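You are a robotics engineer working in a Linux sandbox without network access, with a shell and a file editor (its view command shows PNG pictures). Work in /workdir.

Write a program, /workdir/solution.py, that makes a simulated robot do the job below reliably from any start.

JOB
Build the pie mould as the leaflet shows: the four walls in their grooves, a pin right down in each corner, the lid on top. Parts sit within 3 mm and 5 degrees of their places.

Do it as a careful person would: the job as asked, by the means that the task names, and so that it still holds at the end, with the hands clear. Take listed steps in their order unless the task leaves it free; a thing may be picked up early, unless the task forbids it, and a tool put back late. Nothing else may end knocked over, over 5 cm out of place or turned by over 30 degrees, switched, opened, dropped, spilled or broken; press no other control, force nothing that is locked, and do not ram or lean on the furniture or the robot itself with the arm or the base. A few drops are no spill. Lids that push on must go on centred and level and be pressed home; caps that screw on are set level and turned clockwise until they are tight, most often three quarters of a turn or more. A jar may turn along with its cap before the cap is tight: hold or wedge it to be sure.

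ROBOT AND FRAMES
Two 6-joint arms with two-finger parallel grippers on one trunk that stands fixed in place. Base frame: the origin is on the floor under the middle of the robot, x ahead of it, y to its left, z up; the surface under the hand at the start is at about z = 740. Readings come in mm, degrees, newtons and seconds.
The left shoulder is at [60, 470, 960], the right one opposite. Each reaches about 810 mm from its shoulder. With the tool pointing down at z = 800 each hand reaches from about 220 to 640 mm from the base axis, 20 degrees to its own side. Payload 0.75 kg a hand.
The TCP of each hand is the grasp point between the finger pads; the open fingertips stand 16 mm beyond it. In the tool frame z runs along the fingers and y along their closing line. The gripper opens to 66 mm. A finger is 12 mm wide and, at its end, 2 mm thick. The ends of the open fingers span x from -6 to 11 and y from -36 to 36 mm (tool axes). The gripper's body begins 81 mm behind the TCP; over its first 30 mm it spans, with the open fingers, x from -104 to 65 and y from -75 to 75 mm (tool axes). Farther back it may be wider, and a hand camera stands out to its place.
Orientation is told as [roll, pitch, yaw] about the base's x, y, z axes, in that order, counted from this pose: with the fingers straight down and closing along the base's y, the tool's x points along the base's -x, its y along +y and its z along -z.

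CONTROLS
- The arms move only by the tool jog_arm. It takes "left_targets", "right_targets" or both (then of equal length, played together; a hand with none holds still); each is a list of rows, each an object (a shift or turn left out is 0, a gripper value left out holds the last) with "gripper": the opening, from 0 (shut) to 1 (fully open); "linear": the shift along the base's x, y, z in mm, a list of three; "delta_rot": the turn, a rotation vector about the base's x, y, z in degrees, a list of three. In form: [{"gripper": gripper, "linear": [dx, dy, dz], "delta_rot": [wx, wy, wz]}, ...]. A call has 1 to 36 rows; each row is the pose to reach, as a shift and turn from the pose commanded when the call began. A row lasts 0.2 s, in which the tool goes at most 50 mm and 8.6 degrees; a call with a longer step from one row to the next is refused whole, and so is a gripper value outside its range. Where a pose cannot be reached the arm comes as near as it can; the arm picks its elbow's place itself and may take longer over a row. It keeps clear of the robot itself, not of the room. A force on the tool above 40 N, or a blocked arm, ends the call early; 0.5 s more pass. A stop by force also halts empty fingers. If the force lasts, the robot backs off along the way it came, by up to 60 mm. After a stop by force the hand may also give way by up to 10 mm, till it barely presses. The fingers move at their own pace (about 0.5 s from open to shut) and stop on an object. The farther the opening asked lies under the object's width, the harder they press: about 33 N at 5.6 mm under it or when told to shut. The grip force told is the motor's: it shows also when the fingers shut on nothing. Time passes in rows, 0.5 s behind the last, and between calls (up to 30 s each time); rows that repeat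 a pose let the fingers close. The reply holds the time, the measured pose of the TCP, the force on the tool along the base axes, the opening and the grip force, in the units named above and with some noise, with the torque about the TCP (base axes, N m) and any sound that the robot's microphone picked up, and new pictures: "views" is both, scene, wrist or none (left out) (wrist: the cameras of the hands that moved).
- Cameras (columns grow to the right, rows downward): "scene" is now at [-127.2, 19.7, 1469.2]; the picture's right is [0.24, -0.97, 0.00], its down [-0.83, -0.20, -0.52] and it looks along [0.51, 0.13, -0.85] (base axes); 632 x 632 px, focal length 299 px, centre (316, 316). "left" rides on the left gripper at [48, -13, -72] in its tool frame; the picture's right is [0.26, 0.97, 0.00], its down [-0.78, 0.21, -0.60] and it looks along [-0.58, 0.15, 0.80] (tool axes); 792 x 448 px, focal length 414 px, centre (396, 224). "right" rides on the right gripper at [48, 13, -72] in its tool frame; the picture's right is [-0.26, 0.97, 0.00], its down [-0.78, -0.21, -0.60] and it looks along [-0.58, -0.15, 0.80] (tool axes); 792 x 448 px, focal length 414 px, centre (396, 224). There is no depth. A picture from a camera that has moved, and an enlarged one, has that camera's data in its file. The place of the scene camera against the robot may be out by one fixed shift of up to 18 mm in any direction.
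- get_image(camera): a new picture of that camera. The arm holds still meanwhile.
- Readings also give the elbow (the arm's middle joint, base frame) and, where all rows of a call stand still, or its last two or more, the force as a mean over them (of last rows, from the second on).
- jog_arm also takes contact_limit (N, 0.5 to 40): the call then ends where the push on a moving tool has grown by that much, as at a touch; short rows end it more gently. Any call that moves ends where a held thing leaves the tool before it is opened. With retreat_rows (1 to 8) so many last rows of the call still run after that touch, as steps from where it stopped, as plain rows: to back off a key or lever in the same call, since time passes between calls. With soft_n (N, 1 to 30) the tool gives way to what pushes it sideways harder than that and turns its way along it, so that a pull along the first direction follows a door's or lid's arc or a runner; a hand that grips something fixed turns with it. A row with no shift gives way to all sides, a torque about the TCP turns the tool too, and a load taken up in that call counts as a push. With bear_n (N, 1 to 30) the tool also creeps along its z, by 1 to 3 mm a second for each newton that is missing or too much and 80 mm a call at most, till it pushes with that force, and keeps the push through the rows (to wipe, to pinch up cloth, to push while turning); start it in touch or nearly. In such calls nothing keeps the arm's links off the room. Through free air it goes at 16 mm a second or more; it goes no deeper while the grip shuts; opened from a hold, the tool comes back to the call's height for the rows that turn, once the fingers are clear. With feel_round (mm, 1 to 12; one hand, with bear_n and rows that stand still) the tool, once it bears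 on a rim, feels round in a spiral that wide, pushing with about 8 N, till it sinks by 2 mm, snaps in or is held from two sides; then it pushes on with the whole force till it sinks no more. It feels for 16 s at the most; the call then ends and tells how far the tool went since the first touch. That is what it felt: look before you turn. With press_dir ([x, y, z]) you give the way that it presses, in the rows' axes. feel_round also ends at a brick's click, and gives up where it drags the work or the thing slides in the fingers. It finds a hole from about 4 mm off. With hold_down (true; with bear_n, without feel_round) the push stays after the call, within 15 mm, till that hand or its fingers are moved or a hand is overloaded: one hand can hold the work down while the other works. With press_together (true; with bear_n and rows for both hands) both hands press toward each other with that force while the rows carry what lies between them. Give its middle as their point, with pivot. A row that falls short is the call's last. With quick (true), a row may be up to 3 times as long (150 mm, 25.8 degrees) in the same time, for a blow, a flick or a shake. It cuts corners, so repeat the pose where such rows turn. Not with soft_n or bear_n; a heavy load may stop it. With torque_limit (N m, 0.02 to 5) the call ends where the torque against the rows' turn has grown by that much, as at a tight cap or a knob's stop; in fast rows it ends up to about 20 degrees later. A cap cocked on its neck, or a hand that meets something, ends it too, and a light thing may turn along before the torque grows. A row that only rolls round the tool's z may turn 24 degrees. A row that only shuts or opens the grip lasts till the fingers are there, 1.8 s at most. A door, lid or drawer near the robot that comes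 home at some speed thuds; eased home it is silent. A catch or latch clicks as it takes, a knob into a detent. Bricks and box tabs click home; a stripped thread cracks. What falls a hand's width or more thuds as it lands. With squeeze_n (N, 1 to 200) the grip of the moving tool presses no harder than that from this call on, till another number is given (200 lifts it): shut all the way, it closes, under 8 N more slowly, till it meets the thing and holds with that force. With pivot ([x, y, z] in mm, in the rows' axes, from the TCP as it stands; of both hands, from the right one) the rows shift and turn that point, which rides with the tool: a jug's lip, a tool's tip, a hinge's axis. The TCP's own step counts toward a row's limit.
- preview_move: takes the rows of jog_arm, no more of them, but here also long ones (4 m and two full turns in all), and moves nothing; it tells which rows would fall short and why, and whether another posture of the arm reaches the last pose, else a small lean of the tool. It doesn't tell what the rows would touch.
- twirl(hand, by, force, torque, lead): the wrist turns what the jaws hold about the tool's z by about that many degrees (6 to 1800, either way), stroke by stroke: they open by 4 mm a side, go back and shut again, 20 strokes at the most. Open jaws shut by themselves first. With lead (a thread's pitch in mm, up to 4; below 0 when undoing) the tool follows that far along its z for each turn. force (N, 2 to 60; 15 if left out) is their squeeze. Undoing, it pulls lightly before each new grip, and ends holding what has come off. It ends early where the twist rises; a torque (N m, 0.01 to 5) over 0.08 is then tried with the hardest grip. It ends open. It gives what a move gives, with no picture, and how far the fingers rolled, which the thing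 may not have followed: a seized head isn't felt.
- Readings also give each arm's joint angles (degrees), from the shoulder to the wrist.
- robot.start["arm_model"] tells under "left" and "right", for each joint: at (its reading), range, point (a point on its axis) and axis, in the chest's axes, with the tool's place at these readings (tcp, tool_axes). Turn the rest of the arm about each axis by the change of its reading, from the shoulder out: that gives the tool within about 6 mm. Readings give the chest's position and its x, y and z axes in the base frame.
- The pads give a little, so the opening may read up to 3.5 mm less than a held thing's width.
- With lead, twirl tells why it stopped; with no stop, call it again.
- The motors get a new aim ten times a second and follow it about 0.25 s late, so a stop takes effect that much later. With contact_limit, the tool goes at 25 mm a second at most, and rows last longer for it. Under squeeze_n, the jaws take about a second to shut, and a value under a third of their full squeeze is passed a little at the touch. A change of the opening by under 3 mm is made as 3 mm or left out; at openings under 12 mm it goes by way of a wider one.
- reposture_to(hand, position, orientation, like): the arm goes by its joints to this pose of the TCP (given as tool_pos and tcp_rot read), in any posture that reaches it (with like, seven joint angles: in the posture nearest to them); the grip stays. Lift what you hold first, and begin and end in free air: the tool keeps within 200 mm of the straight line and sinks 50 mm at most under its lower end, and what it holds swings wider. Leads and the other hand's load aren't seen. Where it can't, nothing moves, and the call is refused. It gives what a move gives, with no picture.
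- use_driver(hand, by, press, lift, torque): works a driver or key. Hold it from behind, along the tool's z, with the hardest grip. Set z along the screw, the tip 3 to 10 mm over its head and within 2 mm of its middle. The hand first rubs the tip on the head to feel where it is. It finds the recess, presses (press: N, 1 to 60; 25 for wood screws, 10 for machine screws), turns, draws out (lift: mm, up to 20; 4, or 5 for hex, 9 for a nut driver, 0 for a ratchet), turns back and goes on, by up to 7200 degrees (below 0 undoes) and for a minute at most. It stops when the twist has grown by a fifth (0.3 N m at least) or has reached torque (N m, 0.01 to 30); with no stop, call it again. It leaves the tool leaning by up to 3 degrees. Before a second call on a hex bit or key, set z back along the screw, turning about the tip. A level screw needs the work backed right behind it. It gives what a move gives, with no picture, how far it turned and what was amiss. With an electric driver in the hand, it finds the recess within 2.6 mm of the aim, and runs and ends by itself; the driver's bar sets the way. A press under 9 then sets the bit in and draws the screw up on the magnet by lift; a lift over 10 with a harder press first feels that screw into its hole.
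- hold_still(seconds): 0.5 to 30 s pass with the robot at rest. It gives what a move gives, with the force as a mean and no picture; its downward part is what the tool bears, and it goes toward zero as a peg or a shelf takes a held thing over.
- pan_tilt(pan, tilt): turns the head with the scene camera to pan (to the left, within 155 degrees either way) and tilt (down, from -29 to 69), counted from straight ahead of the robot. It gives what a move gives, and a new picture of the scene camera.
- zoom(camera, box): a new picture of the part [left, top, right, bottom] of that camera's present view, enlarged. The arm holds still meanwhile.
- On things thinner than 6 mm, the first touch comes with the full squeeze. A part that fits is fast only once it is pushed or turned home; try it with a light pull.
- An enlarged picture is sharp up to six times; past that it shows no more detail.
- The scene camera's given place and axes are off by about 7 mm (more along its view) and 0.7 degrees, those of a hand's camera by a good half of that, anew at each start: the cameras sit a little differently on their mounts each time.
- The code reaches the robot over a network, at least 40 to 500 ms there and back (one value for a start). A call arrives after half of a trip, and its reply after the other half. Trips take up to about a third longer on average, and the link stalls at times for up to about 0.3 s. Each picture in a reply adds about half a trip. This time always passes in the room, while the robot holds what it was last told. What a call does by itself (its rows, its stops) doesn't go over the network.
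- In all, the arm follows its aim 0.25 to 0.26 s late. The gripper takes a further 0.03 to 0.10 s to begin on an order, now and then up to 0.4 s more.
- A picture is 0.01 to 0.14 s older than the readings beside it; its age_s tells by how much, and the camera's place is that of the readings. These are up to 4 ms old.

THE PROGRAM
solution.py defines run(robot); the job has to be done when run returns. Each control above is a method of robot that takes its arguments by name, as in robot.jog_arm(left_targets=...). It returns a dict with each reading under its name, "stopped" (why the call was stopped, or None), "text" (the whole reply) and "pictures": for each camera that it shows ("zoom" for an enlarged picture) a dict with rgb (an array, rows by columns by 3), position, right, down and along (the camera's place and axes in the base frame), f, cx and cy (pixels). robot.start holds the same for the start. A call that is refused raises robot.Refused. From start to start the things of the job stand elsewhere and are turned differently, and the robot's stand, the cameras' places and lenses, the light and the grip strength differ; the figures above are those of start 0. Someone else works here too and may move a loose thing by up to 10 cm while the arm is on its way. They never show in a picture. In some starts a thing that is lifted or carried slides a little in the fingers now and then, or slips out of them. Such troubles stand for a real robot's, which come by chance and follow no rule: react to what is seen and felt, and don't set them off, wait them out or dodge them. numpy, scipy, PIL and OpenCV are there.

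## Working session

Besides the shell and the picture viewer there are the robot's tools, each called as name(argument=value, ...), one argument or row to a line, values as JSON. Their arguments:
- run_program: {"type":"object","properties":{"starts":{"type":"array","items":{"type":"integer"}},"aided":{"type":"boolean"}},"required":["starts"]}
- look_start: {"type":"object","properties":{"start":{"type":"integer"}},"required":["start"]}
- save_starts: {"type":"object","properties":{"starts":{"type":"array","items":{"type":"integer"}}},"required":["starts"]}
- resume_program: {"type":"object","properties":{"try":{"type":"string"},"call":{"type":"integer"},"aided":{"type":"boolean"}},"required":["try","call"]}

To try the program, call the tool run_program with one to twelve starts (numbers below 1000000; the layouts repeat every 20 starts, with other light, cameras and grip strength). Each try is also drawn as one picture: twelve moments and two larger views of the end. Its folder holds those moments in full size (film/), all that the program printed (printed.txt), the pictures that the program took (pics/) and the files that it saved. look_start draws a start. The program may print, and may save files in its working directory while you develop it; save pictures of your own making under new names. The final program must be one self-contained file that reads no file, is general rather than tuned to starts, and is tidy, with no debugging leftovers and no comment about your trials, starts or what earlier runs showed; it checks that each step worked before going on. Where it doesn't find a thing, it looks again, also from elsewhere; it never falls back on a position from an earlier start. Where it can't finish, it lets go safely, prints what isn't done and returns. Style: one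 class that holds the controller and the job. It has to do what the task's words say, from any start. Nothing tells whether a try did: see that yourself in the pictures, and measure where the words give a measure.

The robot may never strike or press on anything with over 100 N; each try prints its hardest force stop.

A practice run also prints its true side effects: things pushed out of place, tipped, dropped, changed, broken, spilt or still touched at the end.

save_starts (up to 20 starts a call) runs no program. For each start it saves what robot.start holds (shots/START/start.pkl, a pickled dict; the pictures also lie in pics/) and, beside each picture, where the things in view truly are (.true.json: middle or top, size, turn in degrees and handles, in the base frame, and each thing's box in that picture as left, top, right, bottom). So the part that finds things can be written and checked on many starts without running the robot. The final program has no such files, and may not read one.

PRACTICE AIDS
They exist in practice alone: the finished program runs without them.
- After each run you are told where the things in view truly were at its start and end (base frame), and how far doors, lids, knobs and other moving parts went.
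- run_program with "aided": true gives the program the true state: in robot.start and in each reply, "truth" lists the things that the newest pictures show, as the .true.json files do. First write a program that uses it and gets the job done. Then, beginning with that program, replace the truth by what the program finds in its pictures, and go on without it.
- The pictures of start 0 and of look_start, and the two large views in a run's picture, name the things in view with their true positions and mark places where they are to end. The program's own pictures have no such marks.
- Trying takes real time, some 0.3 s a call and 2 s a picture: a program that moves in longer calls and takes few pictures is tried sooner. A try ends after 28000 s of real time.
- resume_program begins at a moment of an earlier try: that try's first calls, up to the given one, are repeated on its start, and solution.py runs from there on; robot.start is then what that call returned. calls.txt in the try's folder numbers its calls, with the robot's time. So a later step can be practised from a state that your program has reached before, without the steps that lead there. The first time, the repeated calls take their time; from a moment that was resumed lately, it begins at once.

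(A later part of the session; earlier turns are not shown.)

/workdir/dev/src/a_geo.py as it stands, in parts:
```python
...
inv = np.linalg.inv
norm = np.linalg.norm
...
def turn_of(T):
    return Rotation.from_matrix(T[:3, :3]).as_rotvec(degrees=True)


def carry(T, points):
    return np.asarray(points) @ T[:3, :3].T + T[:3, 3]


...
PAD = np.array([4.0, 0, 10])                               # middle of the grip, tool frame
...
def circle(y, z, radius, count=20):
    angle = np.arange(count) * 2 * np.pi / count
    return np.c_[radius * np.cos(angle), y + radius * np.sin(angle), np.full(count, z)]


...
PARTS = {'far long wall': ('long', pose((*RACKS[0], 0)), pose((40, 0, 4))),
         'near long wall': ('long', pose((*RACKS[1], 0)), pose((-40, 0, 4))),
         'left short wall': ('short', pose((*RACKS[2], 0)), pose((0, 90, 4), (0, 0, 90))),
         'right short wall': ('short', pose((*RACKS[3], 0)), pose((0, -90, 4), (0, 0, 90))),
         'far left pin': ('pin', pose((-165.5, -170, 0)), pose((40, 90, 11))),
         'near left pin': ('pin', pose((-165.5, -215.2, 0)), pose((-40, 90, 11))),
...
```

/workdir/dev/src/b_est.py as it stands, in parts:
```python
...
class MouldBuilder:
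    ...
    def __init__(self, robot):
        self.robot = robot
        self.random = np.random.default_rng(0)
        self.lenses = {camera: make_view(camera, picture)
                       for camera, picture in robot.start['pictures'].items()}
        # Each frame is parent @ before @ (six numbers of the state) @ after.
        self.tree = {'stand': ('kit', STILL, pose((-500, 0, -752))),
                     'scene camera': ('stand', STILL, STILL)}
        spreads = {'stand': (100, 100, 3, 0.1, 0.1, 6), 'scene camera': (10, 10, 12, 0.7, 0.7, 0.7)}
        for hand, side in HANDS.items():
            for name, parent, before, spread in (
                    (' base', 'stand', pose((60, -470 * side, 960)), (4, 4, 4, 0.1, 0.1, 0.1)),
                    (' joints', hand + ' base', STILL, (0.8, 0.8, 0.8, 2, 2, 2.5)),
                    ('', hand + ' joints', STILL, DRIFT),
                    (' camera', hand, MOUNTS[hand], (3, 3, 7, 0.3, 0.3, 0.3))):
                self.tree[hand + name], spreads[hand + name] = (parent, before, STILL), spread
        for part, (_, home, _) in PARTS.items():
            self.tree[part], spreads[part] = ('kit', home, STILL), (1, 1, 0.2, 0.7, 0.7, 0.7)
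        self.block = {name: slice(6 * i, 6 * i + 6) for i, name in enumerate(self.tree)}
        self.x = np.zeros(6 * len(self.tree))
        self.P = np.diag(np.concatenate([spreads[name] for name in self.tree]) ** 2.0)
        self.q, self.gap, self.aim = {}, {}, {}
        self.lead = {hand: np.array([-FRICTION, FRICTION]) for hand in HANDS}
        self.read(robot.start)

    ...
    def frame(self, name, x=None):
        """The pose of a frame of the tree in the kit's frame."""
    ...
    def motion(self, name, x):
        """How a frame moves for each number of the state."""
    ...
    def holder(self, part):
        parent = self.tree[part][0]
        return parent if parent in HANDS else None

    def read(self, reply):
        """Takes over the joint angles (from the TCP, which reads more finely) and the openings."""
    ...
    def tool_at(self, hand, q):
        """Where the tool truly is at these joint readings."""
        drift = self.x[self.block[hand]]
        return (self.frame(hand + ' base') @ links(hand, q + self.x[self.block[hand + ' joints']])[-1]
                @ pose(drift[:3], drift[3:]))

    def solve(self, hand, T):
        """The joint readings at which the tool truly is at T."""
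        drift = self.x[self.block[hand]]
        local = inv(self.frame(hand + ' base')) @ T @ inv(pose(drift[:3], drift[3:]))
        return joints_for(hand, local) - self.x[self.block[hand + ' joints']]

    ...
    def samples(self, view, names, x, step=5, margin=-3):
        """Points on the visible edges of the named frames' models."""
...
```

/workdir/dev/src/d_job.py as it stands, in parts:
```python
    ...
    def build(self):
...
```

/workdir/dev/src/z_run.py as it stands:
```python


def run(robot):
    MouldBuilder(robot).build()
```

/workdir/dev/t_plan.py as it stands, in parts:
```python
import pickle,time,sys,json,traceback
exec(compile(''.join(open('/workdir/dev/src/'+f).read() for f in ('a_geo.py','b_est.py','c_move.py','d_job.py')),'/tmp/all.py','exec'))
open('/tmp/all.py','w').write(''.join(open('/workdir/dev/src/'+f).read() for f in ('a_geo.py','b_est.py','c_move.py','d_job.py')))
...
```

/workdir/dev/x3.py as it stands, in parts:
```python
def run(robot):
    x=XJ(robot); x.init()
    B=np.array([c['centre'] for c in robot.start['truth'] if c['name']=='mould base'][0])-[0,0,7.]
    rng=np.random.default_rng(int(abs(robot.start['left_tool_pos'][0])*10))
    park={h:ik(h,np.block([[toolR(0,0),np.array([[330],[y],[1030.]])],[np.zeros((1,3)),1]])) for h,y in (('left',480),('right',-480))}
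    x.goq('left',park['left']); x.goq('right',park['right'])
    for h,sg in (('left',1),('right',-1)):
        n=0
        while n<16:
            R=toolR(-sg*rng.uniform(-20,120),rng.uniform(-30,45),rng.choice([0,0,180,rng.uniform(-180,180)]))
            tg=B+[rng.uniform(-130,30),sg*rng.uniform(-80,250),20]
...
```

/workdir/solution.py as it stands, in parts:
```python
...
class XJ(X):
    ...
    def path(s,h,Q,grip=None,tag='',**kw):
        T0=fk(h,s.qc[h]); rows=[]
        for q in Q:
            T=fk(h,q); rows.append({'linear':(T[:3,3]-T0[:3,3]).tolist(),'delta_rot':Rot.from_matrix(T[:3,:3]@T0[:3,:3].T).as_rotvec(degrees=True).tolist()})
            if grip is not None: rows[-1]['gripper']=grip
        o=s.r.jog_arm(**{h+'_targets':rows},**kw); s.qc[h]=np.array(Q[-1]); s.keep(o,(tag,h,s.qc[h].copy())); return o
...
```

View /workdir/start0/pics/000_scene.png

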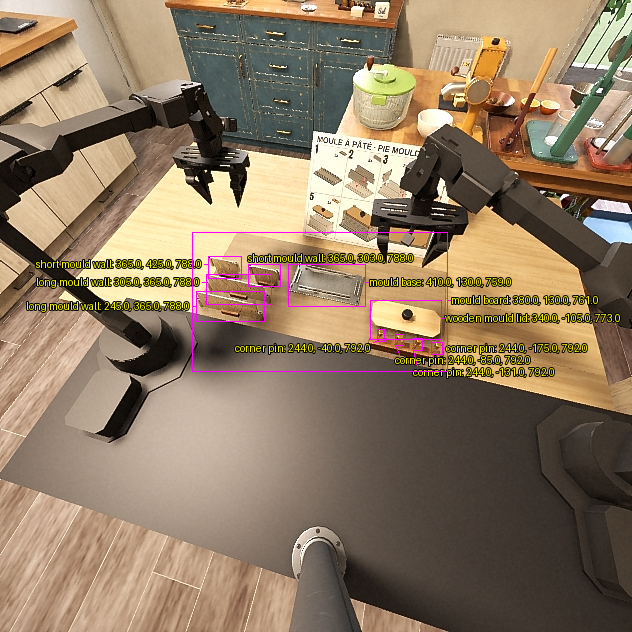

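```bash
cd /workdir; cat > dev/src/y_dbg.py <<'EOF'


# ================================================================ development harness
import pickle, time, traceback, base64, zlib
np.set_printoptions(suppress=True, linewidth=220, precision=1)


class Tap:
    def __init__(s, robot):
        s.r, s.start, s.Refused, s.log, s.n, s.clock, s.truth = robot, robot.start, robot.Refused, [], FIRST_CALL, 0, []
        s.owner = None

    def __getattr__(s, name):
        def call(**kw):
            reply = getattr(s.r, name)(**kw)
            s.n += 1
            s.clock = reply.get('clock', s.clock)
            if reply.get('truth'):
                s.truth = reply['truth']
            slim = {k: v for k, v in reply.items() if k not in ('pictures',)}
            slim['pictures'] = {c: {k: v for k, v in p.items() if k != 'rgb'} for c, p in reply.get('pictures', {}).items()}
            s.log.append(dict(n=s.n, name=name, kw=kw, reply=slim))
            if reply.get('stopped'):
                print(f'[{s.n}] STOPPED', reply['stopped'])
            return reply
        return call


TRUE_NAMES = {'long': 'long mould wall', 'short': 'short mould wall', 'pin': 'corner pin', 'lid': 'wooden mould lid'}
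CENTRE_Z = {'long': 36, 'short': 36, 'pin': 40, 'lid': 21}
_make_view = make_view


def make_view(camera, picture):
    view = _make_view(camera, picture)
    view.rgb = picture['rgb']
    return view


class Debug(MouldBuilder):
    depth = 0

    def say(s, *a):
        print(f'[{s.robot.n} {s.robot.clock:.0f}s]' + ' ' * s.depth, *a, flush=True)

    def state(s):
        return pickle.loads(pickle.dumps({k: v for k, v in vars(s).items() if k not in ('robot', 'lenses', 'snaps', 'depth', 'results', 'moves', 'fits') and not callable(v)}))

    def versus(s, part):
        things = s.robot.truth['things'] if isinstance(s.robot.truth, dict) else s.robot.truth
        base = [t for t in things if t['name'] == 'mould base']
        if base:
            s.origin = np.r_[base[0]['centre'][:2], 752]
        kind = PARTS[part][0]
        T = s.frame(part)
        mine = carry(T, (0, 0, CENTRE_Z[kind]))
        tilt = np.degrees(np.arccos(np.clip(T[2, 2], -1, 1)))
        sd = np.sqrt(np.diag(s.spread_of(part, mine)))
        text = f'at {T[:3, 3]} turn {turn_of(T @ inv(PARTS[part][2])) if kind != "pin" else np.degrees(T[:2, 2])} sd {sd}'
        same = [t for t in things if t['name'] == TRUE_NAMES[kind]]
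        if same and hasattr(s, 'origin'):
            t = min(same, key=lambda t: norm(t['centre'] - s.origin - mine))
            text += f' | err {mine - (t["centre"] - s.origin)} tilt {tilt:.1f}/{t["tilt"]} yaw {t["yaw"]}'
        return text

    def spread_of(s, name, point):
        J = s.motion(name, s.x)
        J = J[:3] + np.cross(J[3:].T, point).T
        return J @ s.P @ J.T

    def refine(s, *a, **k):
        r = super().refine(*a, **k)
        s.results.append(r)
        return r

    def take(s, *a, **k):
        view = super().take(*a, **k)
        view.n = s.robot.n
        return view

    def fit(s, views, names, *a, **k):
        s.results, before, t0 = [], s.state(), time.process_time()
        good = super().fit(views, names, *a, **k)
        best = max(s.results, key=lambda r: r.merit)
        s.fits.append(dict(state=before, views=[(v.camera, getattr(v, 'n', s.robot.n)) for v in views], names=names, a=a, k=k, good=good))
        dx = getattr(best, 'x', before['x']) - before['x']
        surprise = dx @ np.linalg.solve(before['P'] + 1e-8 * np.eye(len(dx)), dx)
        s.say(f'fit#{len(s.fits) - 1}', [v.camera + str(getattr(v, 'n', '')) for v in views], names[0], len(names), 'OK' if good else 'BAD',
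              f'q {best.quality:.2f} n {best.count} m {best.merit:.0f} chi {surprise:.0f} others {sorted({round(max(r.merit, -999)) for r in s.results})[::-1][1:3]} {time.process_time() - t0:.1f}s',
              s.versus(names[0]) if names[0] in PARTS else '')
        if OVERLAYS:
            for v in views:
                im = v.rgb.copy()
                for x, colour in ((before['x'], (255, 0, 255)), (getattr(best, 'x', s.x), (0, 255, 255) if good else (255, 255, 0))):
                    for u in s.samples(v, names, x, step=7 if colour[1] == 0 else 4).spots - .5:
                        cv2.circle(im, (int(u[0] * 16), int(u[1] * 16)), 8, colour, -1, cv2.LINE_AA, 4)
                cv2.putText(im, f'fit{len(s.fits) - 1} {v.camera}{getattr(v, "n", "")} {names[0]}', (3, 14), 0, .5, (0, 255, 0))
                cv2.imwrite(f'ov_{len(s.fits) - 1:03d}_{v.camera}.jpg', im[..., ::-1], [cv2.IMWRITE_JPEG_QUALITY, 88])
        return good

    def drive(s, hand, path, *a, **k):
        q0, lead = s.q[hand].copy(), s.lead[hand].copy()
        result = super().drive(hand, path, *a, **k)
        miss = (s.frame(hand) - s.tool_at(hand, path[-1]))[:3, 3]
        s.moves.append(dict(n=s.robot.n, hand=hand, q0=q0, path=np.array(path), q=s.q[hand].copy(), lead=lead, a=a, k=k, aim=s.aim[hand].copy(),
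                            held=[p for p in PARTS if s.holder(p) == hand]))
        if VERBOSE:
            s.say(f'drive {hand} rows {len(path)} {a} at {carry(s.frame(hand), PAD)} miss {miss} dq', np.array2string(s.q[hand] - path[-1], precision=2))
        return result


def traced(name):
    def method(s, *a, **k):
        s.say(name, *[x for x in a if isinstance(x, (str, int, float))])
        if name in SNAP:
            s.snaps[s.robot.n] = (name, [x for x in a if isinstance(x, str)], s.state())
        s.depth += 1
        try:
            result = getattr(super(Debug, s), name)(*a, **k)
        except Exception as error:
            s.say(name, 'raised', repr(error))
            raise
        finally:
            s.depth -= 1
        if name == 'grip':
            s.say(' gap', s.gap[a[0]])
        return result
    return method


for _name in TRACE:
    if hasattr(MouldBuilder, _name):
        setattr(Debug, _name, traced(_name))


def run(robot):
    tap = Tap(robot)
    if RESUME:
        state, lenses = pickle.loads(zlib.decompress(base64.b85decode(RESUME)))
        b = Debug.__new__(Debug)
        vars(b).update(state, robot=tap, lenses=lenses)
    else:
        b = Debug(tap)
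    b.snaps, b.moves, b.fits, b.results = {}, [], [], []
    try:
        exec(SCRIPT)
    except Exception:
        print(traceback.format_exc()[-1500:])
    finally:
        lenses = {c: Record(camera=c, f=l.f, centre=l.centre, size=l.size) for c, l in b.lenses.items()}
        with open('log.pkl', 'wb') as f:
            pickle.dump(dict(log=tap.log, snaps=b.snaps, moves=b.moves, fits=b.fits, lenses=lenses, end=b.state()), f)
        print('cpu', time.process_time())
EOF
cat > dev/mk.py <<'EOF'
"""mk.py final | mk.py [key=value ...]  -> writes /workdir/solution.py"""
import sys,pickle,zlib,base64,glob
S='/workdir/dev/src/'
core=''.join(open(S+f).read() for f in ('a_geo.py','b_est.py','c_move.py','d_job.py'))
if sys.argv[1:]==['final']:
    open('/workdir/solution.py','w').write(core+open(S+'z_run.py').read()); sys.exit()
o=dict(a.split('=',1) for a in sys.argv[1:])
res=''; first=0
if 'resume' in o:
    run,n=o['resume'].split(':'); L=pickle.load(open(glob.glob(f'/workdir/runs/{run}*/log.pkl')[0],'rb')); first=int(n)
    name,args,state=L['snaps'][first]; print('resuming at',name,args)
    res=base64.b85encode(zlib.compress(pickle.dumps((state,L['lenses'])))).decode()
head=f'''

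OVERLAYS={o.get('ov','1')}
VERBOSE={o.get('v','1')}
FIRST_CALL={first}
SCRIPT={o.get('script','b.build()').replace(';;',chr(10))!r}
SNAP=('fetch','insert','pick','place','check','calibrate')
TRACE=('find_kit','calibrate','plan','watch','pick','insert','fetch','grip','locate','place','check','search','let_go','set_down','lower')
RESUME={res!r}
'''
open('/workdir/solution.py','w').write(core+head+open(S+'y_dbg.py').read())
EOF
python3 dev/mk.py; python3 -c "import ast;ast.parse(open('solution.py').read())"
```

```text
(no output)
```

run_program(
  starts=[4],
  aided=true,
)

```text
start 4: the program ran to its end; ended at 830 s after 382 calls; force stops 0; side effects: none; picture: runs/008_start4/film.png
truly, at the start (base frame, mm): long mould wall middle [295.0, 265.0, 788.0], turned -90.0 degrees; short mould wall middle [415.0, 325.0, 788.0], turned -90.0 degrees; long mould wall middle [355.0, 265.0, 788.0], turned -90.0 degrees; short mould wall middle [415.0, 203.0, 788.0], turned -90.0 degrees; corner pin middle [294.0, -140.0, 792.0], turned -90.0 degrees; corner pin middle [294.0, -185.0, 792.0], turned -90.0 degrees; corner pin middle [294.0, -231.0, 792.0], turned -90.0 degrees; corner pin middle [294.0, -275.0, 792.0], turned -90.0 degrees; wooden mould lid middle [390.0, -205.0, 773.0], turned -90.0 degrees; mould board middle [430.0, 30.0, 761.0], turned -90.0 degrees; mould base middle [460.0, 30.0, 759.0], turned -90.0 degrees
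truly, at the end (base frame, mm): long mould wall middle [420.0, 30.0, 792.0], turned -90.0 degrees; short mould wall middle [460.0, 120.0, 792.0], turned 180.0 degrees; long mould wall middle [500.0, 30.0, 792.0], turned -90.0 degrees; short mould wall middle [460.0, -60.0, 792.0], turned 0.0 degrees; corner pin middle [500.0, 120.0, 804.0], turned -134.0 degrees; corner pin middle [420.0, 121.0, 804.0], turned 34.0 degrees; corner pin middle [500.0, -60.0, 804.0], turned -16.0 degrees; corner pin middle [420.0, -60.0, 804.0], turned 180.0 degrees; wooden mould lid middle [460.0, 32.0, 842.0], turned -92.0 degrees; mould base middle [460.0, 30.0, 759.0], turned -90.0 degrees; mould board middle [430.0, 30.0, 761.0], turned -90.0 degrees; leaflet middle [745.0, 73.0, 873.0], turned -95.0 degrees
2s]   fit#174 ['scene364'] kit 9 OK q 1.57 n 980 m 954 chi 1 others [] 0.1s 
[365 802s]   fit#175 ['right365'] kit 9 OK q 1.90 n 57 m 73 chi 1 others [] 0.2s 
[366 802s]   fit#176 ['left366'] kit 9 OK q 1.64 n 844 m 872 chi 3 others [] 0.1s 
[366 802s]   fit#177 ['scene364', 'right365', 'left366'] lid 1 OK q 1.72 n 801 m 898 chi 1 others [897, 896] 1.7s at [-1.1  0.8 88.4] turn [ 0.   0.1 -0. ] sd [0.1 0.1 0.1] | err [-0.1 -0.2 -0.6] tilt 0.1/0 yaw -90.0
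[367 808s]  drive right rows 3 (True,) at [  1.6  -0.3 121.6] miss [ 1.6 -0.6 -2.4] dq [-0.1   0.06  0.37 -0.11 -0.61 -0.08]
[368 809s]  drive right rows 3 (True,) at [  0.5   1.3 124.6] miss [0.5 0.9 0.6] dq [ 0.03  0.07 -0.2  -0.02 -0.11  0.28]
[369 811s]  drive right rows 2 (True,) at [ -0.7   0.  123.2] miss [-0.7 -0.3 -0.7] dq [ 0.02  0.05 -0.01  0.01  0.19 -0.14]
[370 813s]  drive right rows 2 (True,) at [ -0.6   0.  123.4] miss [-0.6 -0.3 -0.5] dq [ 0.02 -0.07  0.21  0.01 -0.02  0.03]
[371 814s]  drive right rows 1 (True,) at [  0.    0.7 125.4] miss [0.  0.4 1.5] dq [ 0.04  0.04 -0.36 -0.08  0.29  0.16]
[371 814s]  locate lid
[372 814s]   fit#178 ['scene372'] kit 9 OK q 1.55 n 1001 m 949 chi 1 others [] 0.1s 
[373 814s]   fit#179 ['right373'] kit 9 OK q 1.75 n 52 m 55 chi 6 others [] 0.1s 
[374 814s]   fit#180 ['left374'] kit 9 OK q 1.63 n 791 m 811 chi 2 others [] 0.1s 
[374 814s]   fit#181 ['scene372', 'right373', 'left374'] lid 1 OK q 1.65 n 800 m 836 chi 9 others [835, 834] 1.7s at [ 0.3  0.6 91.8] turn [-0.1  0.1 -0.1] sd [0.1 0.1 0.1] | err [-0.7 -0.4 -0.2] tilt 0.1/0 yaw -90.0
[375 820s]  drive right rows 9 (False,) at [ -0.5   0.6 111.3] miss [-0.4  0.2  1.1] dq [ 0.   -0.11  0.01  0.14  0.08  0.12]
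[376 823s]  drive right rows 6 (False,) at [  2.4   2.6 105.2] miss [2.3 2.2 5.9] dq [ 0.04 -0.25 -0.48 -0.21 -0.26  0.37]
[377 824s]  grip right 38.9
[378 825s]   gap 38.9
[379 828s]  drive right rows 9 (True,) at [  2.6   2.8 138.6] miss [ 0.6 -0.2 -2.3] dq [ 0.02  0.12  0.18 -0.23 -0.3   0.  ]
[379 828s] locate lid
[380 828s]  fit#182 ['scene380'] kit 9 OK q 1.43 n 1007 m 830 chi 1 others [] 0.1s 
[381 828s]  fit#183 ['right381'] kit 9 OK q 1.64 n 101 m 89 chi 22 others [87] 0.2s 
[382 828s]  fit#184 ['left382'] kit 9 OK q 1.49 n 728 m 643 chi 2 others [] 0.1s 
[382 828s]  fit#185 ['scene380', 'right381', 'left382'] lid 1 OK q 1.72 n 841 m 926 chi 27 others [925, 924] 1.3s at [ 0.1  2.1 68.7] turn [ 0.1  0.2 -1.4] sd [0.1 0.1 0.1] | err [ 0.2  0.1 -0.3] tilt 0.2/0 yaw -92.0
cpu 105.628033139
```

View /workdir/runs/008_start4/film.png

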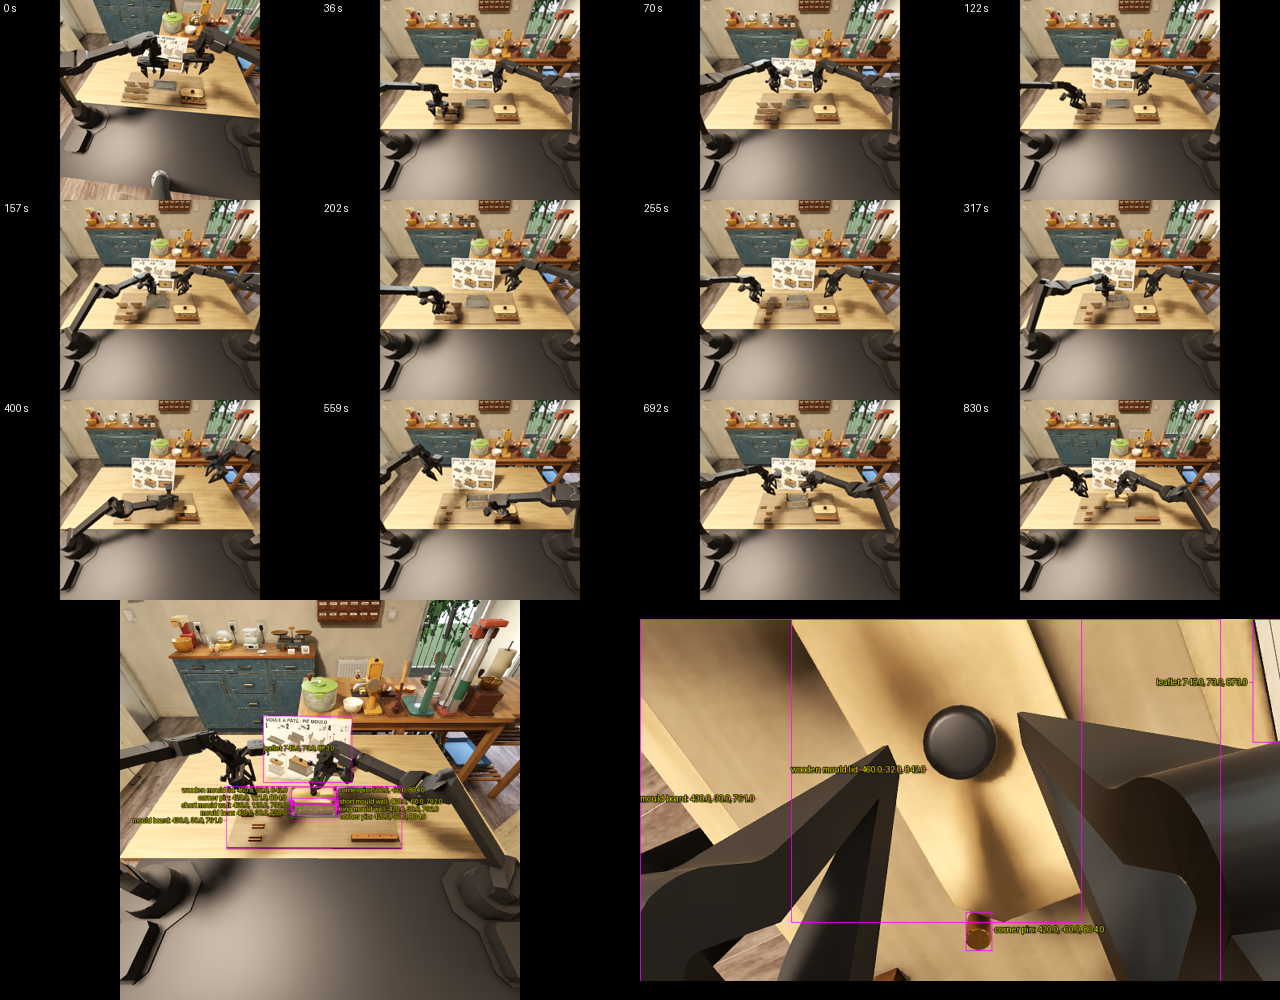

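```bash
cd /workdir; ls runs/008_start4 | head -8; grep -v "kit 9 OK" runs/008_start4/printed.txt | cut -c1-260 | head -130
```

```text
calls.txt
film
film.png
log.pkl
ov_000_scene.jpg
ov_001_scene.jpg
ov_002_left.jpg
ov_003_left.jpg
[0 0s] find_kit
[1 1s]  fit#0 ['scene'] kit 10 OK q 1.58 n 746 m 733 chi 2 others [732, 730] 1.6s 
[2 1s]  fit#1 ['scene2'] kit 10 OK q 1.65 n 1828 m 1912 chi 17 others [] 0.1s 
[4 5s] watch right
[5 10s]  drive right rows 19 () at [ -26.7 -134.3  204.6] miss [ 0.1  0.3 -1.5] dq [ 0.05  0.25 -0.17 -0.11  0.1   0.15]
[5 10s]  grip right 66.0
[5 10s]   gap 66.0
[5 10s] calibrate left
[5 10s]  grip left 66.0
[5 10s]   gap 66.0
[6 15s]  drive left rows 16 () at [-11.4 271.9 241.4] miss [-0.2  0.  -2.8] dq [ 0.07  0.33  0.02 -0.2   0.02 -0.08]
[7 15s]  fit#2 ['left7'] left 1 OK q 1.95 n 160 m 209 chi 10 others [208, -63] 1.2s 
[7 15s]  fit#3 ['left7'] kit 10 OK q 1.47 n 1161 m 1007 chi 9 others [985, 977] 1.4s 
[9 28s]  drive left rows 38 () at [-168.9  183.3  190.1] miss [-0.4  0.4  0.1] dq [-0.11 -0.33  0.11  0.35 -0.29 -0.09]
[10 28s]  fit#4 ['left10'] left 1 OK q 1.93 n 160 m 212 chi 0 others [] 0.0s 
[10 28s]  fit#5 ['left10'] kit 10 OK q 1.60 n 1198 m 1192 chi 7 others [1191, 1190] 0.6s 
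[12 42s]  drive left rows 53 () at [-72.4 259.7 151.3] miss [-1.3 -0.1 -2.4] dq [ 0.16  0.2   0.04 -0.42 -0.14  0.31]
[13 42s]  fit#6 ['left13'] left 1 OK q 1.98 n 160 m 220 chi 0 others [] 0.0s 
[13 42s]  fit#7 ['left13'] kit 10 OK q 1.62 n 1205 m 1223 chi 11 others [1220, 1219] 0.4s 
[14 44s]  drive left rows 1 () at [-71.3 260.  154. ] miss [-0.3  0.3  0.1] dq [-0.02 -0.08  0.04 -0.1   0.01 -0.12]
[15 44s]  fit#8 ['left15'] left 1 OK q 1.98 n 160 m 221 chi 0 others [] 0.0s 
[15 44s]  fit#9 ['left15'] kit 10 OK q 1.59 n 1197 m 1127 chi 80 others [] 0.1s 
[17 61s]  drive left rows 68 () at [-62.1  16.9 125.1] miss [-1.   0.5 -0.7] dq [ 0.06 -0.05  0.15  0.16 -0.    0.2 ]
[18 61s]  fit#10 ['left18'] left 1 OK q 1.91 n 160 m 210 chi 0 others [] 0.0s 
[18 61s]  fit#11 ['left18'] kit 10 OK q 1.84 n 1118 m 1390 chi 2 others [1385, 1384] 0.3s 
[19 63s]  drive left rows 1 () at [-61.8  17.5 124.8] miss [-0.5  1.  -1. ] dq [ 0.05  0.12 -0.09  0.37  0.34 -0.25]
[20 63s]  fit#12 ['left20'] left 1 OK q 1.94 n 160 m 214 chi 0 others [] 0.0s 
[20 63s]  fit#13 ['left20'] kit 10 OK q 1.83 n 1117 m 1371 chi 1 others [] 0.1s 
[20 63s] watch left
[21 70s]  drive left rows 23 () at [-28.7 134.5 206.9] miss [-1.2 -0.5  0.3] dq [ 0.11 -0.01 -0.05  0.04  0.24  0.11]
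[21 70s]  grip left 66.0
[21 70s]   gap 66.0
[21 70s] calibrate right
[21 70s]  grip right 66.0
[21 70s]   gap 66.0
[22 76s]  drive right rows 27 () at [ -12.9 -271.7  241.7] miss [-1.3  0.1 -2.3] dq [ 0.13 -0.03  0.36 -0.33 -0.19 -0.26]
[23 76s]  fit#14 ['right23'] right 1 OK q 1.87 n 129 m 164 chi 0 others [163, 162] 0.6s 
[23 76s]  fit#15 ['right23'] kit 10 OK q 1.62 n 956 m 969 chi 5 others [960, 956] 1.3s 
[24 84s]  drive right rows 17 () at [-192.8 -111.5  149.2] miss [ 0.9  0.7 -0.5] dq [-0.27  0.13 -0.18  0.45 -0.16 -0.2 ]
[25 84s]  fit#16 ['right25'] right 1 OK q 1.83 n 129 m 159 chi 0 others [] 0.0s 
[25 84s]  fit#17 ['right25'] kit 10 OK q 1.51 n 919 m 829 chi 7 others [828, 827] 0.5s 
[26 91s]  drive right rows 25 () at [-102.  -261.4  156.3] miss [ 1.1 -0.8  2.6] dq [-0.02 -0.52  0.05  0.3  -0.31 -0.11]
[27 91s]  fit#18 ['right27'] right 1 OK q 1.98 n 129 m 178 chi 0 others [] 0.0s 
[27 91s]  fit#19 ['right27'] kit 10 OK q 1.66 n 831 m 880 chi 4 others [879, 878] 0.4s 
[28 93s]  drive right rows 1 () at [-104.1 -260.2  151.6] miss [-0.8  0.6 -2.1] dq [ 0.08  0.4  -0.    0.04  0.14  0.23]
[29 93s]  fit#20 ['right29'] right 1 OK q 1.97 n 129 m 177 chi 0 others [] 0.0s 
[29 93s]  fit#21 ['right29'] kit 10 OK q 1.65 n 779 m 799 chi 25 others [] 0.1s 
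[30 99s]  drive right rows 17 () at [  7.3   2.7 137.4] miss [ 0.9 -0.2  0.9] dq [ 0.    0.1  -0.43 -0.35  0.29  0.26]
[31 99s]  fit#22 ['right31'] right 1 OK q 1.87 n 129 m 164 chi 0 others [] 0.0s 
[31 99s]  fit#23 ['right31'] kit 10 OK q 1.62 n 1552 m 1577 chi 6 others [1576, 1575] 0.3s 
[32 101s]  drive right rows 1 () at [  5.    3.  133.8] miss [-1.2  0.4 -2.6] dq [ 0.09  0.33 -0.22 -0.03  0.28  0.04]
[33 101s]  fit#24 ['right33'] right 1 OK q 1.85 n 129 m 161 chi 0 others [] 0.0s 
[33 101s]  fit#25 ['right33'] kit 10 OK q 1.60 n 1532 m 1520 chi 18 others [] 0.1s 
[33 101s] fetch far long wall
[33 101s]  plan far long wall
[33 101s]  watch right far long wall
[34 113s]   drive right rows 32 () at [ -28.1 -161.1  179.2] miss [-1.4 -1.  -0.8] dq [ 0.03 -0.1   0.27 -0.1   0.13  0.09]
[34 113s]   grip right 66.0
[34 113s]    gap 66.0
[34 113s]  pick left far long wall
[34 113s]   grip left 66.0
[34 113s]    gap 66.0
[36 122s]   drive left rows 35 () at [-103.1  246.3  106.8] miss [1.5 0.9 1.7] dq [-0.17 -0.22 -0.11 -0.17  0.05 -0.09]
[36 122s]   locate far long wall
[39 122s]    fit#29 ['scene37', 'right38', 'left39'] far long wall 1 OK q 1.61 n 748 m 756 chi 1 others [754, 753] 1.0s at [-105.2  235.4    0.3] turn [-0.   0.2  0. ] sd [0.1 0.1 0.1] | err [-0.   0.4  0.3] tilt 0.3/0 yaw -90.0
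[39 122s]   grip left 23
[40 126s]    gap 23.2
[41 129s]   drive left rows 7 (True,) at [-106.6  245.1   84. ] miss [-1.6 -0.2 -1.3] dq [ 0.05  0.17  0.08  0.21  0.15 -0.12]
[42 132s]   drive left rows 8 (True,) at [-105.5  245.7   59.1] miss [-0.6  0.3 -1.2] dq [ 0.08  0.1   0.12 -0.15 -0.2   0.24]
[43 134s]   drive left rows 2 (True,) at [-102.5  244.1   62. ] miss [ 2.3 -1.3  1.7] dq [ 0.04 -0.05 -0.37 -0.05  0.03  0.09]
[44 135s]   drive left rows 3 (True,) at [-105.2  246.2   59.7] miss [-0.3  0.8 -0.6] dq [-0.14  0.04  0.11  0.17 -0.04 -0.4 ]
[44 135s]   grip left 0
[45 137s]    gap 2.3
[46 140s]   drive left rows 8 (False,) at [-106.   247.3   88.6] miss [-0.5  0.9 -1.2] dq [ 0.03  0.03  0.22 -0.25 -0.28  0.  ]
[46 140s] insert far long wall
[46 140s]  watch right far long wall
[46 140s]   grip right 66.0
[46 140s]    gap 66.0
[47 148s]  drive left rows 26 () at [40.9 11.1 92. ] miss [ 0.8  0.4 -1.5] dq [-0.05  0.24 -0.19 -0.07 -0.02  0.14]
[47 148s]  locate far long wall
[49 148s]   fit#32 ['scene48', 'right49'] far long wall 1 OK q 1.56 n 547 m 524 chi 2 others [523, 522] 0.9s at [40.8  0.5 31.4] turn [ 0.5 -0.3  0.2] sd [0.1 0.1 0.2] | err [-0.4  0.2  0.4] tilt 0.6/0 yaw -90.0
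[50 152s]  drive left rows 5 (True,) at [40.  11.2 84.1] miss [-0.2  0.1  1.8] dq [ 0.1  -0.09 -0.22 -0.35  0.35  0.27]
[51 153s]  drive left rows 2 (True,) at [39.2 11.9 82.2] miss [-0.9  0.9 -0.1] dq [-0.03 -0.16  0.33  0.08  0.06 -0.2 ]
[52 155s]  drive left rows 2 (True,) at [41.5 11.2 81.7] miss [ 1.3  0.2 -0.6] dq [-0.02  0.17 -0.22 -0.24 -0.11 -0.13]
[53 157s]  drive left rows 2 (True,) at [39.  11.2 80.3] miss [-1.1  0.2 -2.1] dq [-0.01  0.2  -0.01  0.19  0.16 -0.12]
[54 159s]  drive left rows 2 (True,) at [40.6 12.5 79.8] miss [ 0.4  1.5 -2.5] dq [-0.01  0.06  0.3  -0.38 -0.24  0.12]
[54 159s]  locate far long wall
[56 159s]   fit#35 ['scene55', 'right56'] far long wall 1 OK q 1.59 n 544 m 539 chi 1 others [537, 536] 1.0s at [40.5  1.8 20.3] turn [0.3 0.  0.1] sd [0.1 0.1 0.2] | err [0.5 0.6 0.3] tilt 0.3/0 yaw -90.0
[57 162s]  drive left rows 2 (True,) at [39.9  9.6 81.3] miss [-0.2 -1.3 -0.1] dq [ 0.09  0.08 -0.1   0.07 -0.13  0.05]
[58 164s]  drive left rows 2 (True,) at [37.7 13.4 77. ] miss [-2.2  2.4 -4.3] dq [-0.11  0.03  0.72  0.23  0.08 -0.26]
[59 166s]  drive left rows 4 (True,) at [40.7 11.6 80.5] miss [ 0.6  0.7 -0.9] dq [-0.07  0.06  0.05 -0.05 -0.08 -0.19]
[60 168s]  drive left rows 2 (True,) at [40.6  9.8 83.1] miss [ 0.5 -1.1  1.7] dq [ 0.01  0.05 -0.39  0.14  0.12  0.01]
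[61 169s]  drive left rows 2 (True,) at [40.8 10.7 82.6] miss [ 0.7 -0.2  1.2] dq [-0.05  0.   -0.21  0.08  0.08 -0.05]
[61 169s]  locate far long wall
[63 169s]   fit#38 ['scene62', 'right63'] far long wall 1 OK q 1.56 n 550 m 528 chi 0 others [527, 526] 0.9s at [40.7 -0.5 23.4] turn [-0.1 -0.1 -0.1] sd [0.1 0.1 0.2] | err [-0.4  0.6  0.4] tilt 0.2/0 yaw -90.0
[64 174s]  drive left rows 9 (False,) at [39.6 11.7 67. ] miss [-0.6  0.7 -0.3] dq [-0.04 -0.23  0.51  0.1  -0.21 -0.05]
[65 176s]  drive left rows 4 (False,) at [39.8 10.6 64.6] miss [-0.4 -0.5  3.4] dq [ 0.12 -0.33 -0.03 -0.22  0.23  0.15]
[66 178s]  grip left 14.3
[67 179s]   gap 14.5
[68 182s]  drive left rows 9 (True,) at [41.6 11.6 96.5] miss [ 1.4  0.8 -3.3] dq [-0.06  0.12  0.38 -0.23 -0.66  0.25]
[68 182s] locate far long wall
[71 182s]  fit#42 ['scene69', 'right70', 'left71'] far long wall 1 OK q 1.61 n 554 m 561 chi 2 others [560, 559] 1.2s at [39.6  0.1  4. ] turn [0.1 0.2 0. ] sd [0.1 0.1 0.1] | err [-0.2  0.  -0. ] tilt 0.2/0 yaw -90.0
[71 182s] fetch near long wall
[71 182s]  plan near long wall
[71 182s]  watch right near long wall
[72 191s]   drive right rows 6 () at [ -35.4 -213.8  225.6] miss [ 0.5 -0.6  0.4] dq [ 0.08 -0.1  -0.   -0.43 -0.09  0.09]
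[72 191s]   grip right 66.0
[72 191s]    gap 66.0
[72 191s]  pick left near long wall
[72 191s]   grip left 66.0
[73 192s]    gap 66.0
[74 198s]   drive left rows 20 () at [-162.7  234.4  109.1] miss [ 2.1 -0.8  3.7] dq [-0.13 -0.53 -0.2  -0.02  0.03 -0.19]
[74 198s]   locate near long wall
[77 198s]    fit#46 ['scene75', 'right76', 'left77'] near long wall 1 OK q 1.58 n 702 m 686 chi 3 others [685, 683] 0.8s at [-165.4  235.3    0.3] turn [0.1 0.4 0.1] sd [0.1 0.1 0.1] | err [-0.2  0.2  0.3] tilt 0.4/0 yaw -90.0
[77 198s]   grip left 23
[78 202s]    gap 22.5
[79 205s]   drive left rows 7 (True,) at [-165.7  234.9   85.4] miss [-0.6 -0.3  0.1] dq [-0.01 -0.01 -0.    0.24  0.1  -0.11]
[80 208s]   drive left rows 8 (True,) at [-164.6  235.2   60.6] miss [0.4 0.1 0.3] dq [-0.04 -0.06 -0.   -0.06 -0.03  0.01]
[80 208s]   grip left 0
[81 209s]    gap 2.3
[82 212s]   drive left rows 8 (False,) at [-165.3  236.3   90.3] miss [-0.2  0.9 -0.3] dq [-0.07  0.    0.07 -0.09  0.07  0.15]
[82 212s] insert near long wall
[82 212s]  watch right near long wall
[83 215s]   drive right rows 7 () at [ -91.4 -198.2  225.3] miss [-1.6 -1.6  0. ] dq [ 0.02 -0.33  0.38 -0.12  0.09  0.04]
[83 215s]   grip right 66.0
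[83 215s]    gap 66.0
[84 222s]  drive left rows 28 () at [-40.2  -1.4  95.7] miss [-0.4 -1.4  1.7] dq [ 0.07 -0.17 -0.01  0.15 -0.14  0.13]
[84 222s]  locate near long wall
[86 222s]   fit#49 ['scene85', 'right86'] near long wall 1 OK q 1.52 n 562 m 517 chi 1 others [516, 515] 1.0s at [-40.   -2.5  36.3] turn [-0.3 -0.5  0.1] sd [0.1 0.1 0.2] | err [-0.3 -0.4  0.3] tilt 0.6/1 yaw -90.0
[87 227s]  drive left rows 6 (True,) at [-42.3   1.4  81.8] miss [-2.4  0.6  0.4] dq [ 0.06 -0.46  0.81  0.25 -0.22 -0.04]
```

```bash
cd /workdir; ls -l --time-style=full-iso solution.py runs/008_start4/{log.pkl,film.png,ov_000_scene.jpg,ov_100_*.jpg,printed.txt} runs/008_start4/pics | awk '{print $6,$7,$9}' | sed -n '1,12p;$p'; ls runs/008_start4/pics/*.png | wc -l; du -sh runs/008_start4; df -h /workdir | tail -1; grep -v "kit 9 OK" runs/008_start4/printed.txt | grep -v "drive\|grip\| gap\|locate\|watch" | cut -c1-250 | sed -e 's/others \[[^]]*\]//' -e "s/\['scene[0-9]*'/[s/" -e "s/, 'right[0-9]*'/r/" -e "s/, 'left[0-9]*'/l/" | sed -n '50,200p'
```

```text
1970-01-01 00:00:00.000000000 runs/008_start4/film.png
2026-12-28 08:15:32.193641833 runs/008_start4/log.pkl
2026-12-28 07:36:46.950924771 runs/008_start4/ov_000_scene.jpg
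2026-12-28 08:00:00.674147248 runs/008_start4/ov_100_right.jpg
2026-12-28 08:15:32.193641833 runs/008_start4/printed.txt
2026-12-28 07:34:39.298633557 solution.py
  
  
  
1970-01-01 00:00:00.000000000 000_left.json
1970-01-01 00:00:00.000000000 000_left.png
1970-01-01 00:00:00.000000000 000_right.json
1970-01-01 00:00:00.000000000 428_zoom.png
134
115M	runs/008_start4
/dev/vda        252G  1.9G   80G   3% /
[104 255s]    fit#59 [srl] left short wall 1 OK q 1.46 n 546 m 469 chi 4  0.8s at [-45.2 295.4   0.1] turn [ -0.3   0.4 -89.8] sd [0.1 0.1 0.1] | err [0.  0.3 0.1] tilt 0.5/0 yaw -90.0
[112 274s] insert left short wall
[117 285s]   fit#63 [srl] left short wall 1 OK q 1.40 n 407 m 323 chi 1  1.4s at [  0.7 108.4  35.5] turn [ -0.2  -0.3 180. ] sd [0.1 0.1 0.1] | err [-0.4  0.3  0.5] tilt 0.3/0 yaw 180.0
[126 299s]   fit#67 [srl] left short wall 1 OK q 1.38 n 336 m 261 chi 1  1.4s at [-1.8 91.9 19.5] turn [  -0.6    0.7 -180. ] sd [0.1 0.1 0.1] | err [-0.5  0.6  0.5] tilt 0.6/0 yaw 180.0
[134 311s]   fit#71 [srl] left short wall 1 OK q 1.40 n 347 m 278 chi 0  1.2s at [-2.2 92.9 21. ] turn [  0.7  -1.2 179.8] sd [0.1 0.1 0.1] | err [0.1 0.4 0. ] tilt 0.8/0 yaw 180.0
[142 322s]   fit#75 [srl] left short wall 1 OK q 1.48 n 349 m 308 chi 0  1.3s at [ 0.5 90.1 22.4] turn [ -0.3   0.3 180. ] sd [0.1 0.1 0.1] | err [-0.7  0.2  0.4] tilt 0.3/0 yaw 180.0
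[149 336s]  fit#78 [sr] left short wall 1 OK q 1.39 n 290 m 229 chi 0  0.5s at [-0.2 89.6  4.1] turn [  -0.3   -0.4 -179.7] sd [0.2 0.2 0.2] | err [-0.1 -0.2  0.1] tilt 0.3/0 yaw 180.0
[149 336s] fetch right short wall
[149 336s]  plan right short wall
[150 342s]  pick left right short wall
[156 354s]    fit#82 [srl] right short wall 1 OK q 1.40 n 443 m 355 chi 1  0.7s at [-45.  173.2   0.4] turn [  0.2   0.3 -89.8] sd [0.1 0.1 0.1] | err [-0.   0.   0.4] tilt 0.3/0 yaw -90.0
[163 372s] insert right short wall
[168 386s]   fit#86 [srl] right short wall 1 OK q 1.46 n 305 m 261 chi 3  0.9s at [  -3.9 -108.5   27.5] turn [ 0.9 -0.   0.5] sd [0.1 0.2 0.3] | err [ 0.1 -0.1 -0.5] tilt 0.9/0 yaw 1.0
[181 407s]   fit#90 [srl] right short wall 1 OK q 1.43 n 324 m 268 chi 1  0.9s at [  0.8 -90.   23.4] turn [ 0.5 -0.1 -0.2] sd [0.1 0.2 0.2] | err [-0.3  0.7  0.4] tilt 0.5/0 yaw 0.0
[189 423s]  fit#94 [srl] right short wall 1 OK q 1.34 n 369 m 273 chi 2  0.7s at [  0.3 -89.8   4.1] turn [ 0.4 -0.2  0. ] sd [0.1 0.3 0.2] | err [ 0.1 -0.1  0.1] tilt 0.5/0 yaw 0.0
[189 423s] fetch far left pin
[189 423s]  plan far left pin
[190 430s]  pick left far left pin
[196 446s]    fit#98 [srl] far left pin 1 OK q 1.55 n 121 m 114 chi 1  0.3s at [-165.1 -169.6    0. ] turn [-1.  -0.5] sd [0.3 0.3 0.3] | err [0.2 0.  0. ] tilt 1.2/1 yaw -90.0
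[204 465s] insert far left pin
[210 489s]   fit#101 [sr] far left pin 1 OK q 1.61 n 143 m 145 chi 0  0.5s at [40.9 88.4 95.2] turn [-0.1  1.2] sd [0.2 0.1 0.2] | err [-0.1  0.3 -0.9] tilt 1.2/1 yaw -135.0
[217 500s]   fit#104 [sr] far left pin 1 OK q 1.58 n 144 m 137 chi 5  0.5s at [38.7 90.8 83.4] turn [ 0.5 -0. ] sd [0.1 0.1 0.2] | err [ 0.1 -0.2 -0.6] tilt 0.5/0 yaw -135.0
[224 510s]   fit#107 [sr] far left pin 1 OK q 1.58 n 140 m 135 chi 4  0.5s at [41.3 89.5 83.5] turn [-0.5 -0.3] sd [0.1 0.1 0.2] | err [-0.1  0.3 -0.5] tilt 0.6/1 yaw -135.0
[231 520s]   fit#110 [sr] far left pin 1 OK q 1.54 n 141 m 132 chi 0  0.6s at [39.6 89.1 84.7] turn [0.1 0.1] sd [0.1 0.1 0.2] | err [-0.3  0.2 -0.3] tilt 0.2/0 yaw -135.0
[239 536s]  fit#114 [srl] far left pin 1 OK q 1.54 n 114 m 106 chi 1  0.6s at [39.8 89.2 11.6] turn [0.4 0.2] sd [0.4 0.4 0.2] | err [ 0.   0.3 -0.5] tilt 0.5/0 yaw -135.0
[239 536s] fetch near left pin
[239 536s]  plan near left pin
[242 552s]  pick right near left pin
[246 556s]    fit#118 [srl] near left pin 1 OK q 1.59 n 101 m 100 chi 1  0.2s at [-165.5 -215.5    0.1] turn [-0.9 -0.9] sd [0.2 0.4 0.2] | err [-0.1 -0.1  0.1] tilt 1.2/2 yaw -90.0
[253 574s] insert near left pin
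[258 584s]   fit#122 [srl] near left pin 1 OK q 1.50 n 130 m 115 chi 3  0.7s at [-40.8  89.5  94. ] turn [ 0.3 -0.9] sd [0.1 0.2 0.3] | err [ 0.4 -0.2 -1. ] tilt 1.0/0 yaw 34.0
[265 596s]   fit#125 [sl] near left pin 1 OK q 1.53 n 77 m 71 chi 0  0.3s at [-40.9  89.8  82.8] turn [-0.4 -0. ] sd [0.2 0.4 0.6] | err [-0.2 -0.2 -0.2] tilt 0.4/1 yaw 33.0
[273 611s]  fit#129 [srl] near left pin 1 OK q 1.54 n 83 m 78 chi 0  0.4s at [-38.8  90.1  12. ] turn [-0.8  0.7] sd [0.4 0.5 0.3] | err [ 0.6 -0.4 -0.1] tilt 1.1/0 yaw 34.0
[273 611s] fetch far right pin
[273 611s]  plan far right pin
[273 611s]  pick right far right pin
[279 632s]    fit#133 [srl] far right pin 1 OK q 1.64 n 172 m 178 chi 1  0.6s at [-165.5 -260.8    0.2] turn [-0.7 -0.7] sd [0.2 0.2 0.2] | err [-0.  -0.3  0.2] tilt 1.0/2 yaw -90.0
[285 648s] insert far right pin
[290 658s]   fit#137 [srl] far right pin 1 OK q 1.54 n 218 m 204 chi 0  1.2s at [ 38.6 -89.3  97.6] turn [ 0.5 -0.3] sd [0.2 0.1 0.3] | err [-0.1  0.5 -0.4] tilt 0.6/1 yaw -15.0
[298 670s]   fit#141 [srl] far right pin 1 OK q 1.55 n 213 m 202 chi 0  1.2s at [ 39.5 -89.9  83.8] turn [ 0.1 -0.2] sd [0.1 0.1 0.3] | err [ 0.6  0.  -1.2] tilt 0.2/0 yaw -15.0
[306 687s]  fit#145 [srl] far right pin 1 OK q 1.64 n 128 m 133 chi 0  0.5s at [ 41.2 -89.2  11.1] turn [-0.3 -0.6] sd [0.4 0.4 0.2] | err [ 0.   0.4 -0.9] tilt 0.7/0 yaw -15.0
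[306 687s] fetch near right pin
[306 687s]  plan near right pin
[306 687s]  pick right near right pin
[311 697s]    fit#149 [srl] near right pin 1 OK q 1.63 n 152 m 157 chi 1  0.4s at [-165.5 -305.1    0.1] turn [-0.8 -1.2] sd [0.2 0.2 0.2] | err [-0.1  0.   0.1] tilt 1.5/2 yaw -90.0
[316 711s] insert near right pin
[321 720s]   fit#153 [srl] near right pin 1 OK q 1.51 n 209 m 187 chi 5  1.0s at [-39.7 -90.6  91.2] turn [0.1 0.2] sd [0.1 0.1 0.3] | err [ 0.4  0.6 -0.8] tilt 0.3/0 yaw -180.0
[329 732s]   fit#157 [srl] near right pin 1 OK q 1.48 n 211 m 185 chi 1  1.2s at [-39.  -89.1  83.5] turn [-0.1 -0.2] sd [0.1 0.1 0.3] | err [-0.1 -0.2 -0.5] tilt 0.2/1 yaw 180.0
[333 736s]   fit#161 [srl] near right pin 1 OK q 1.49 n 211 m 188 chi 1  1.1s at [-39.8 -89.9  83.4] turn [ 0.  -0.3] sd [0.1 0.1 0.2] | err [ 0.2 -0.1 -0.6] tilt 0.3/0 yaw 180.0
[341 753s]  fit#165 [srl] near right pin 1 OK q 1.69 n 118 m 127 chi 3  0.5s at [-40.1 -89.9  11.8] turn [-0.   0.2] sd [0.4 0.4 0.2] | err [-0.1  0.2 -0.2] tilt 0.2/0 yaw 180.0
[341 753s] fetch lid
[341 753s]  plan lid
[341 753s]  pick right lid
[346 764s]    fit#169 [srl] lid 1 OK q 1.82 n 889 m 1072 chi 12  1.0s at [ -70.2 -235.3   -0.3] turn [-0.1  0.1  0. ] sd [0.1 0.1 0.1] | err [-0.1 -0.3 -0.3] tilt 0.1/0 yaw -90.0
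[354 783s] insert lid
[358 790s]   fit#173 [srl] lid 1 OK q 1.73 n 797 m 898 chi 2  1.7s at [ -0.1  -1.2 103.4] turn [0.2 0.2 0.1] sd [0.1 0.1 0.1] | err [-0.  -0.3 -0.6] tilt 0.3/0 yaw -90.0
[366 802s]   fit#177 [srl] lid 1 OK q 1.72 n 801 m 898 chi 1  1.7s at [-1.1  0.8 88.4] turn [ 0.   0.1 -0. ] sd [0.1 0.1 0.1] | err [-0.1 -0.2 -0.6] tilt 0.1/0 yaw -90.0
[374 814s]   fit#181 [srl] lid 1 OK q 1.65 n 800 m 836 chi 9  1.7s at [ 0.3  0.6 91.8] turn [-0.1  0.1 -0.1] sd [0.1 0.1 0.1] | err [-0.7 -0.4 -0.2] tilt 0.1/0 yaw -90.0
[382 828s]  fit#185 [srl] lid 1 OK q 1.72 n 841 m 926 chi 27  1.3s at [ 0.1  2.1 68.7] turn [ 0.1  0.2 -1.4] sd [0.1 0.1 0.1] | err [ 0.2  0.1 -0.3] tilt 0.2/0 yaw -92.0
cpu 105.628033139
```

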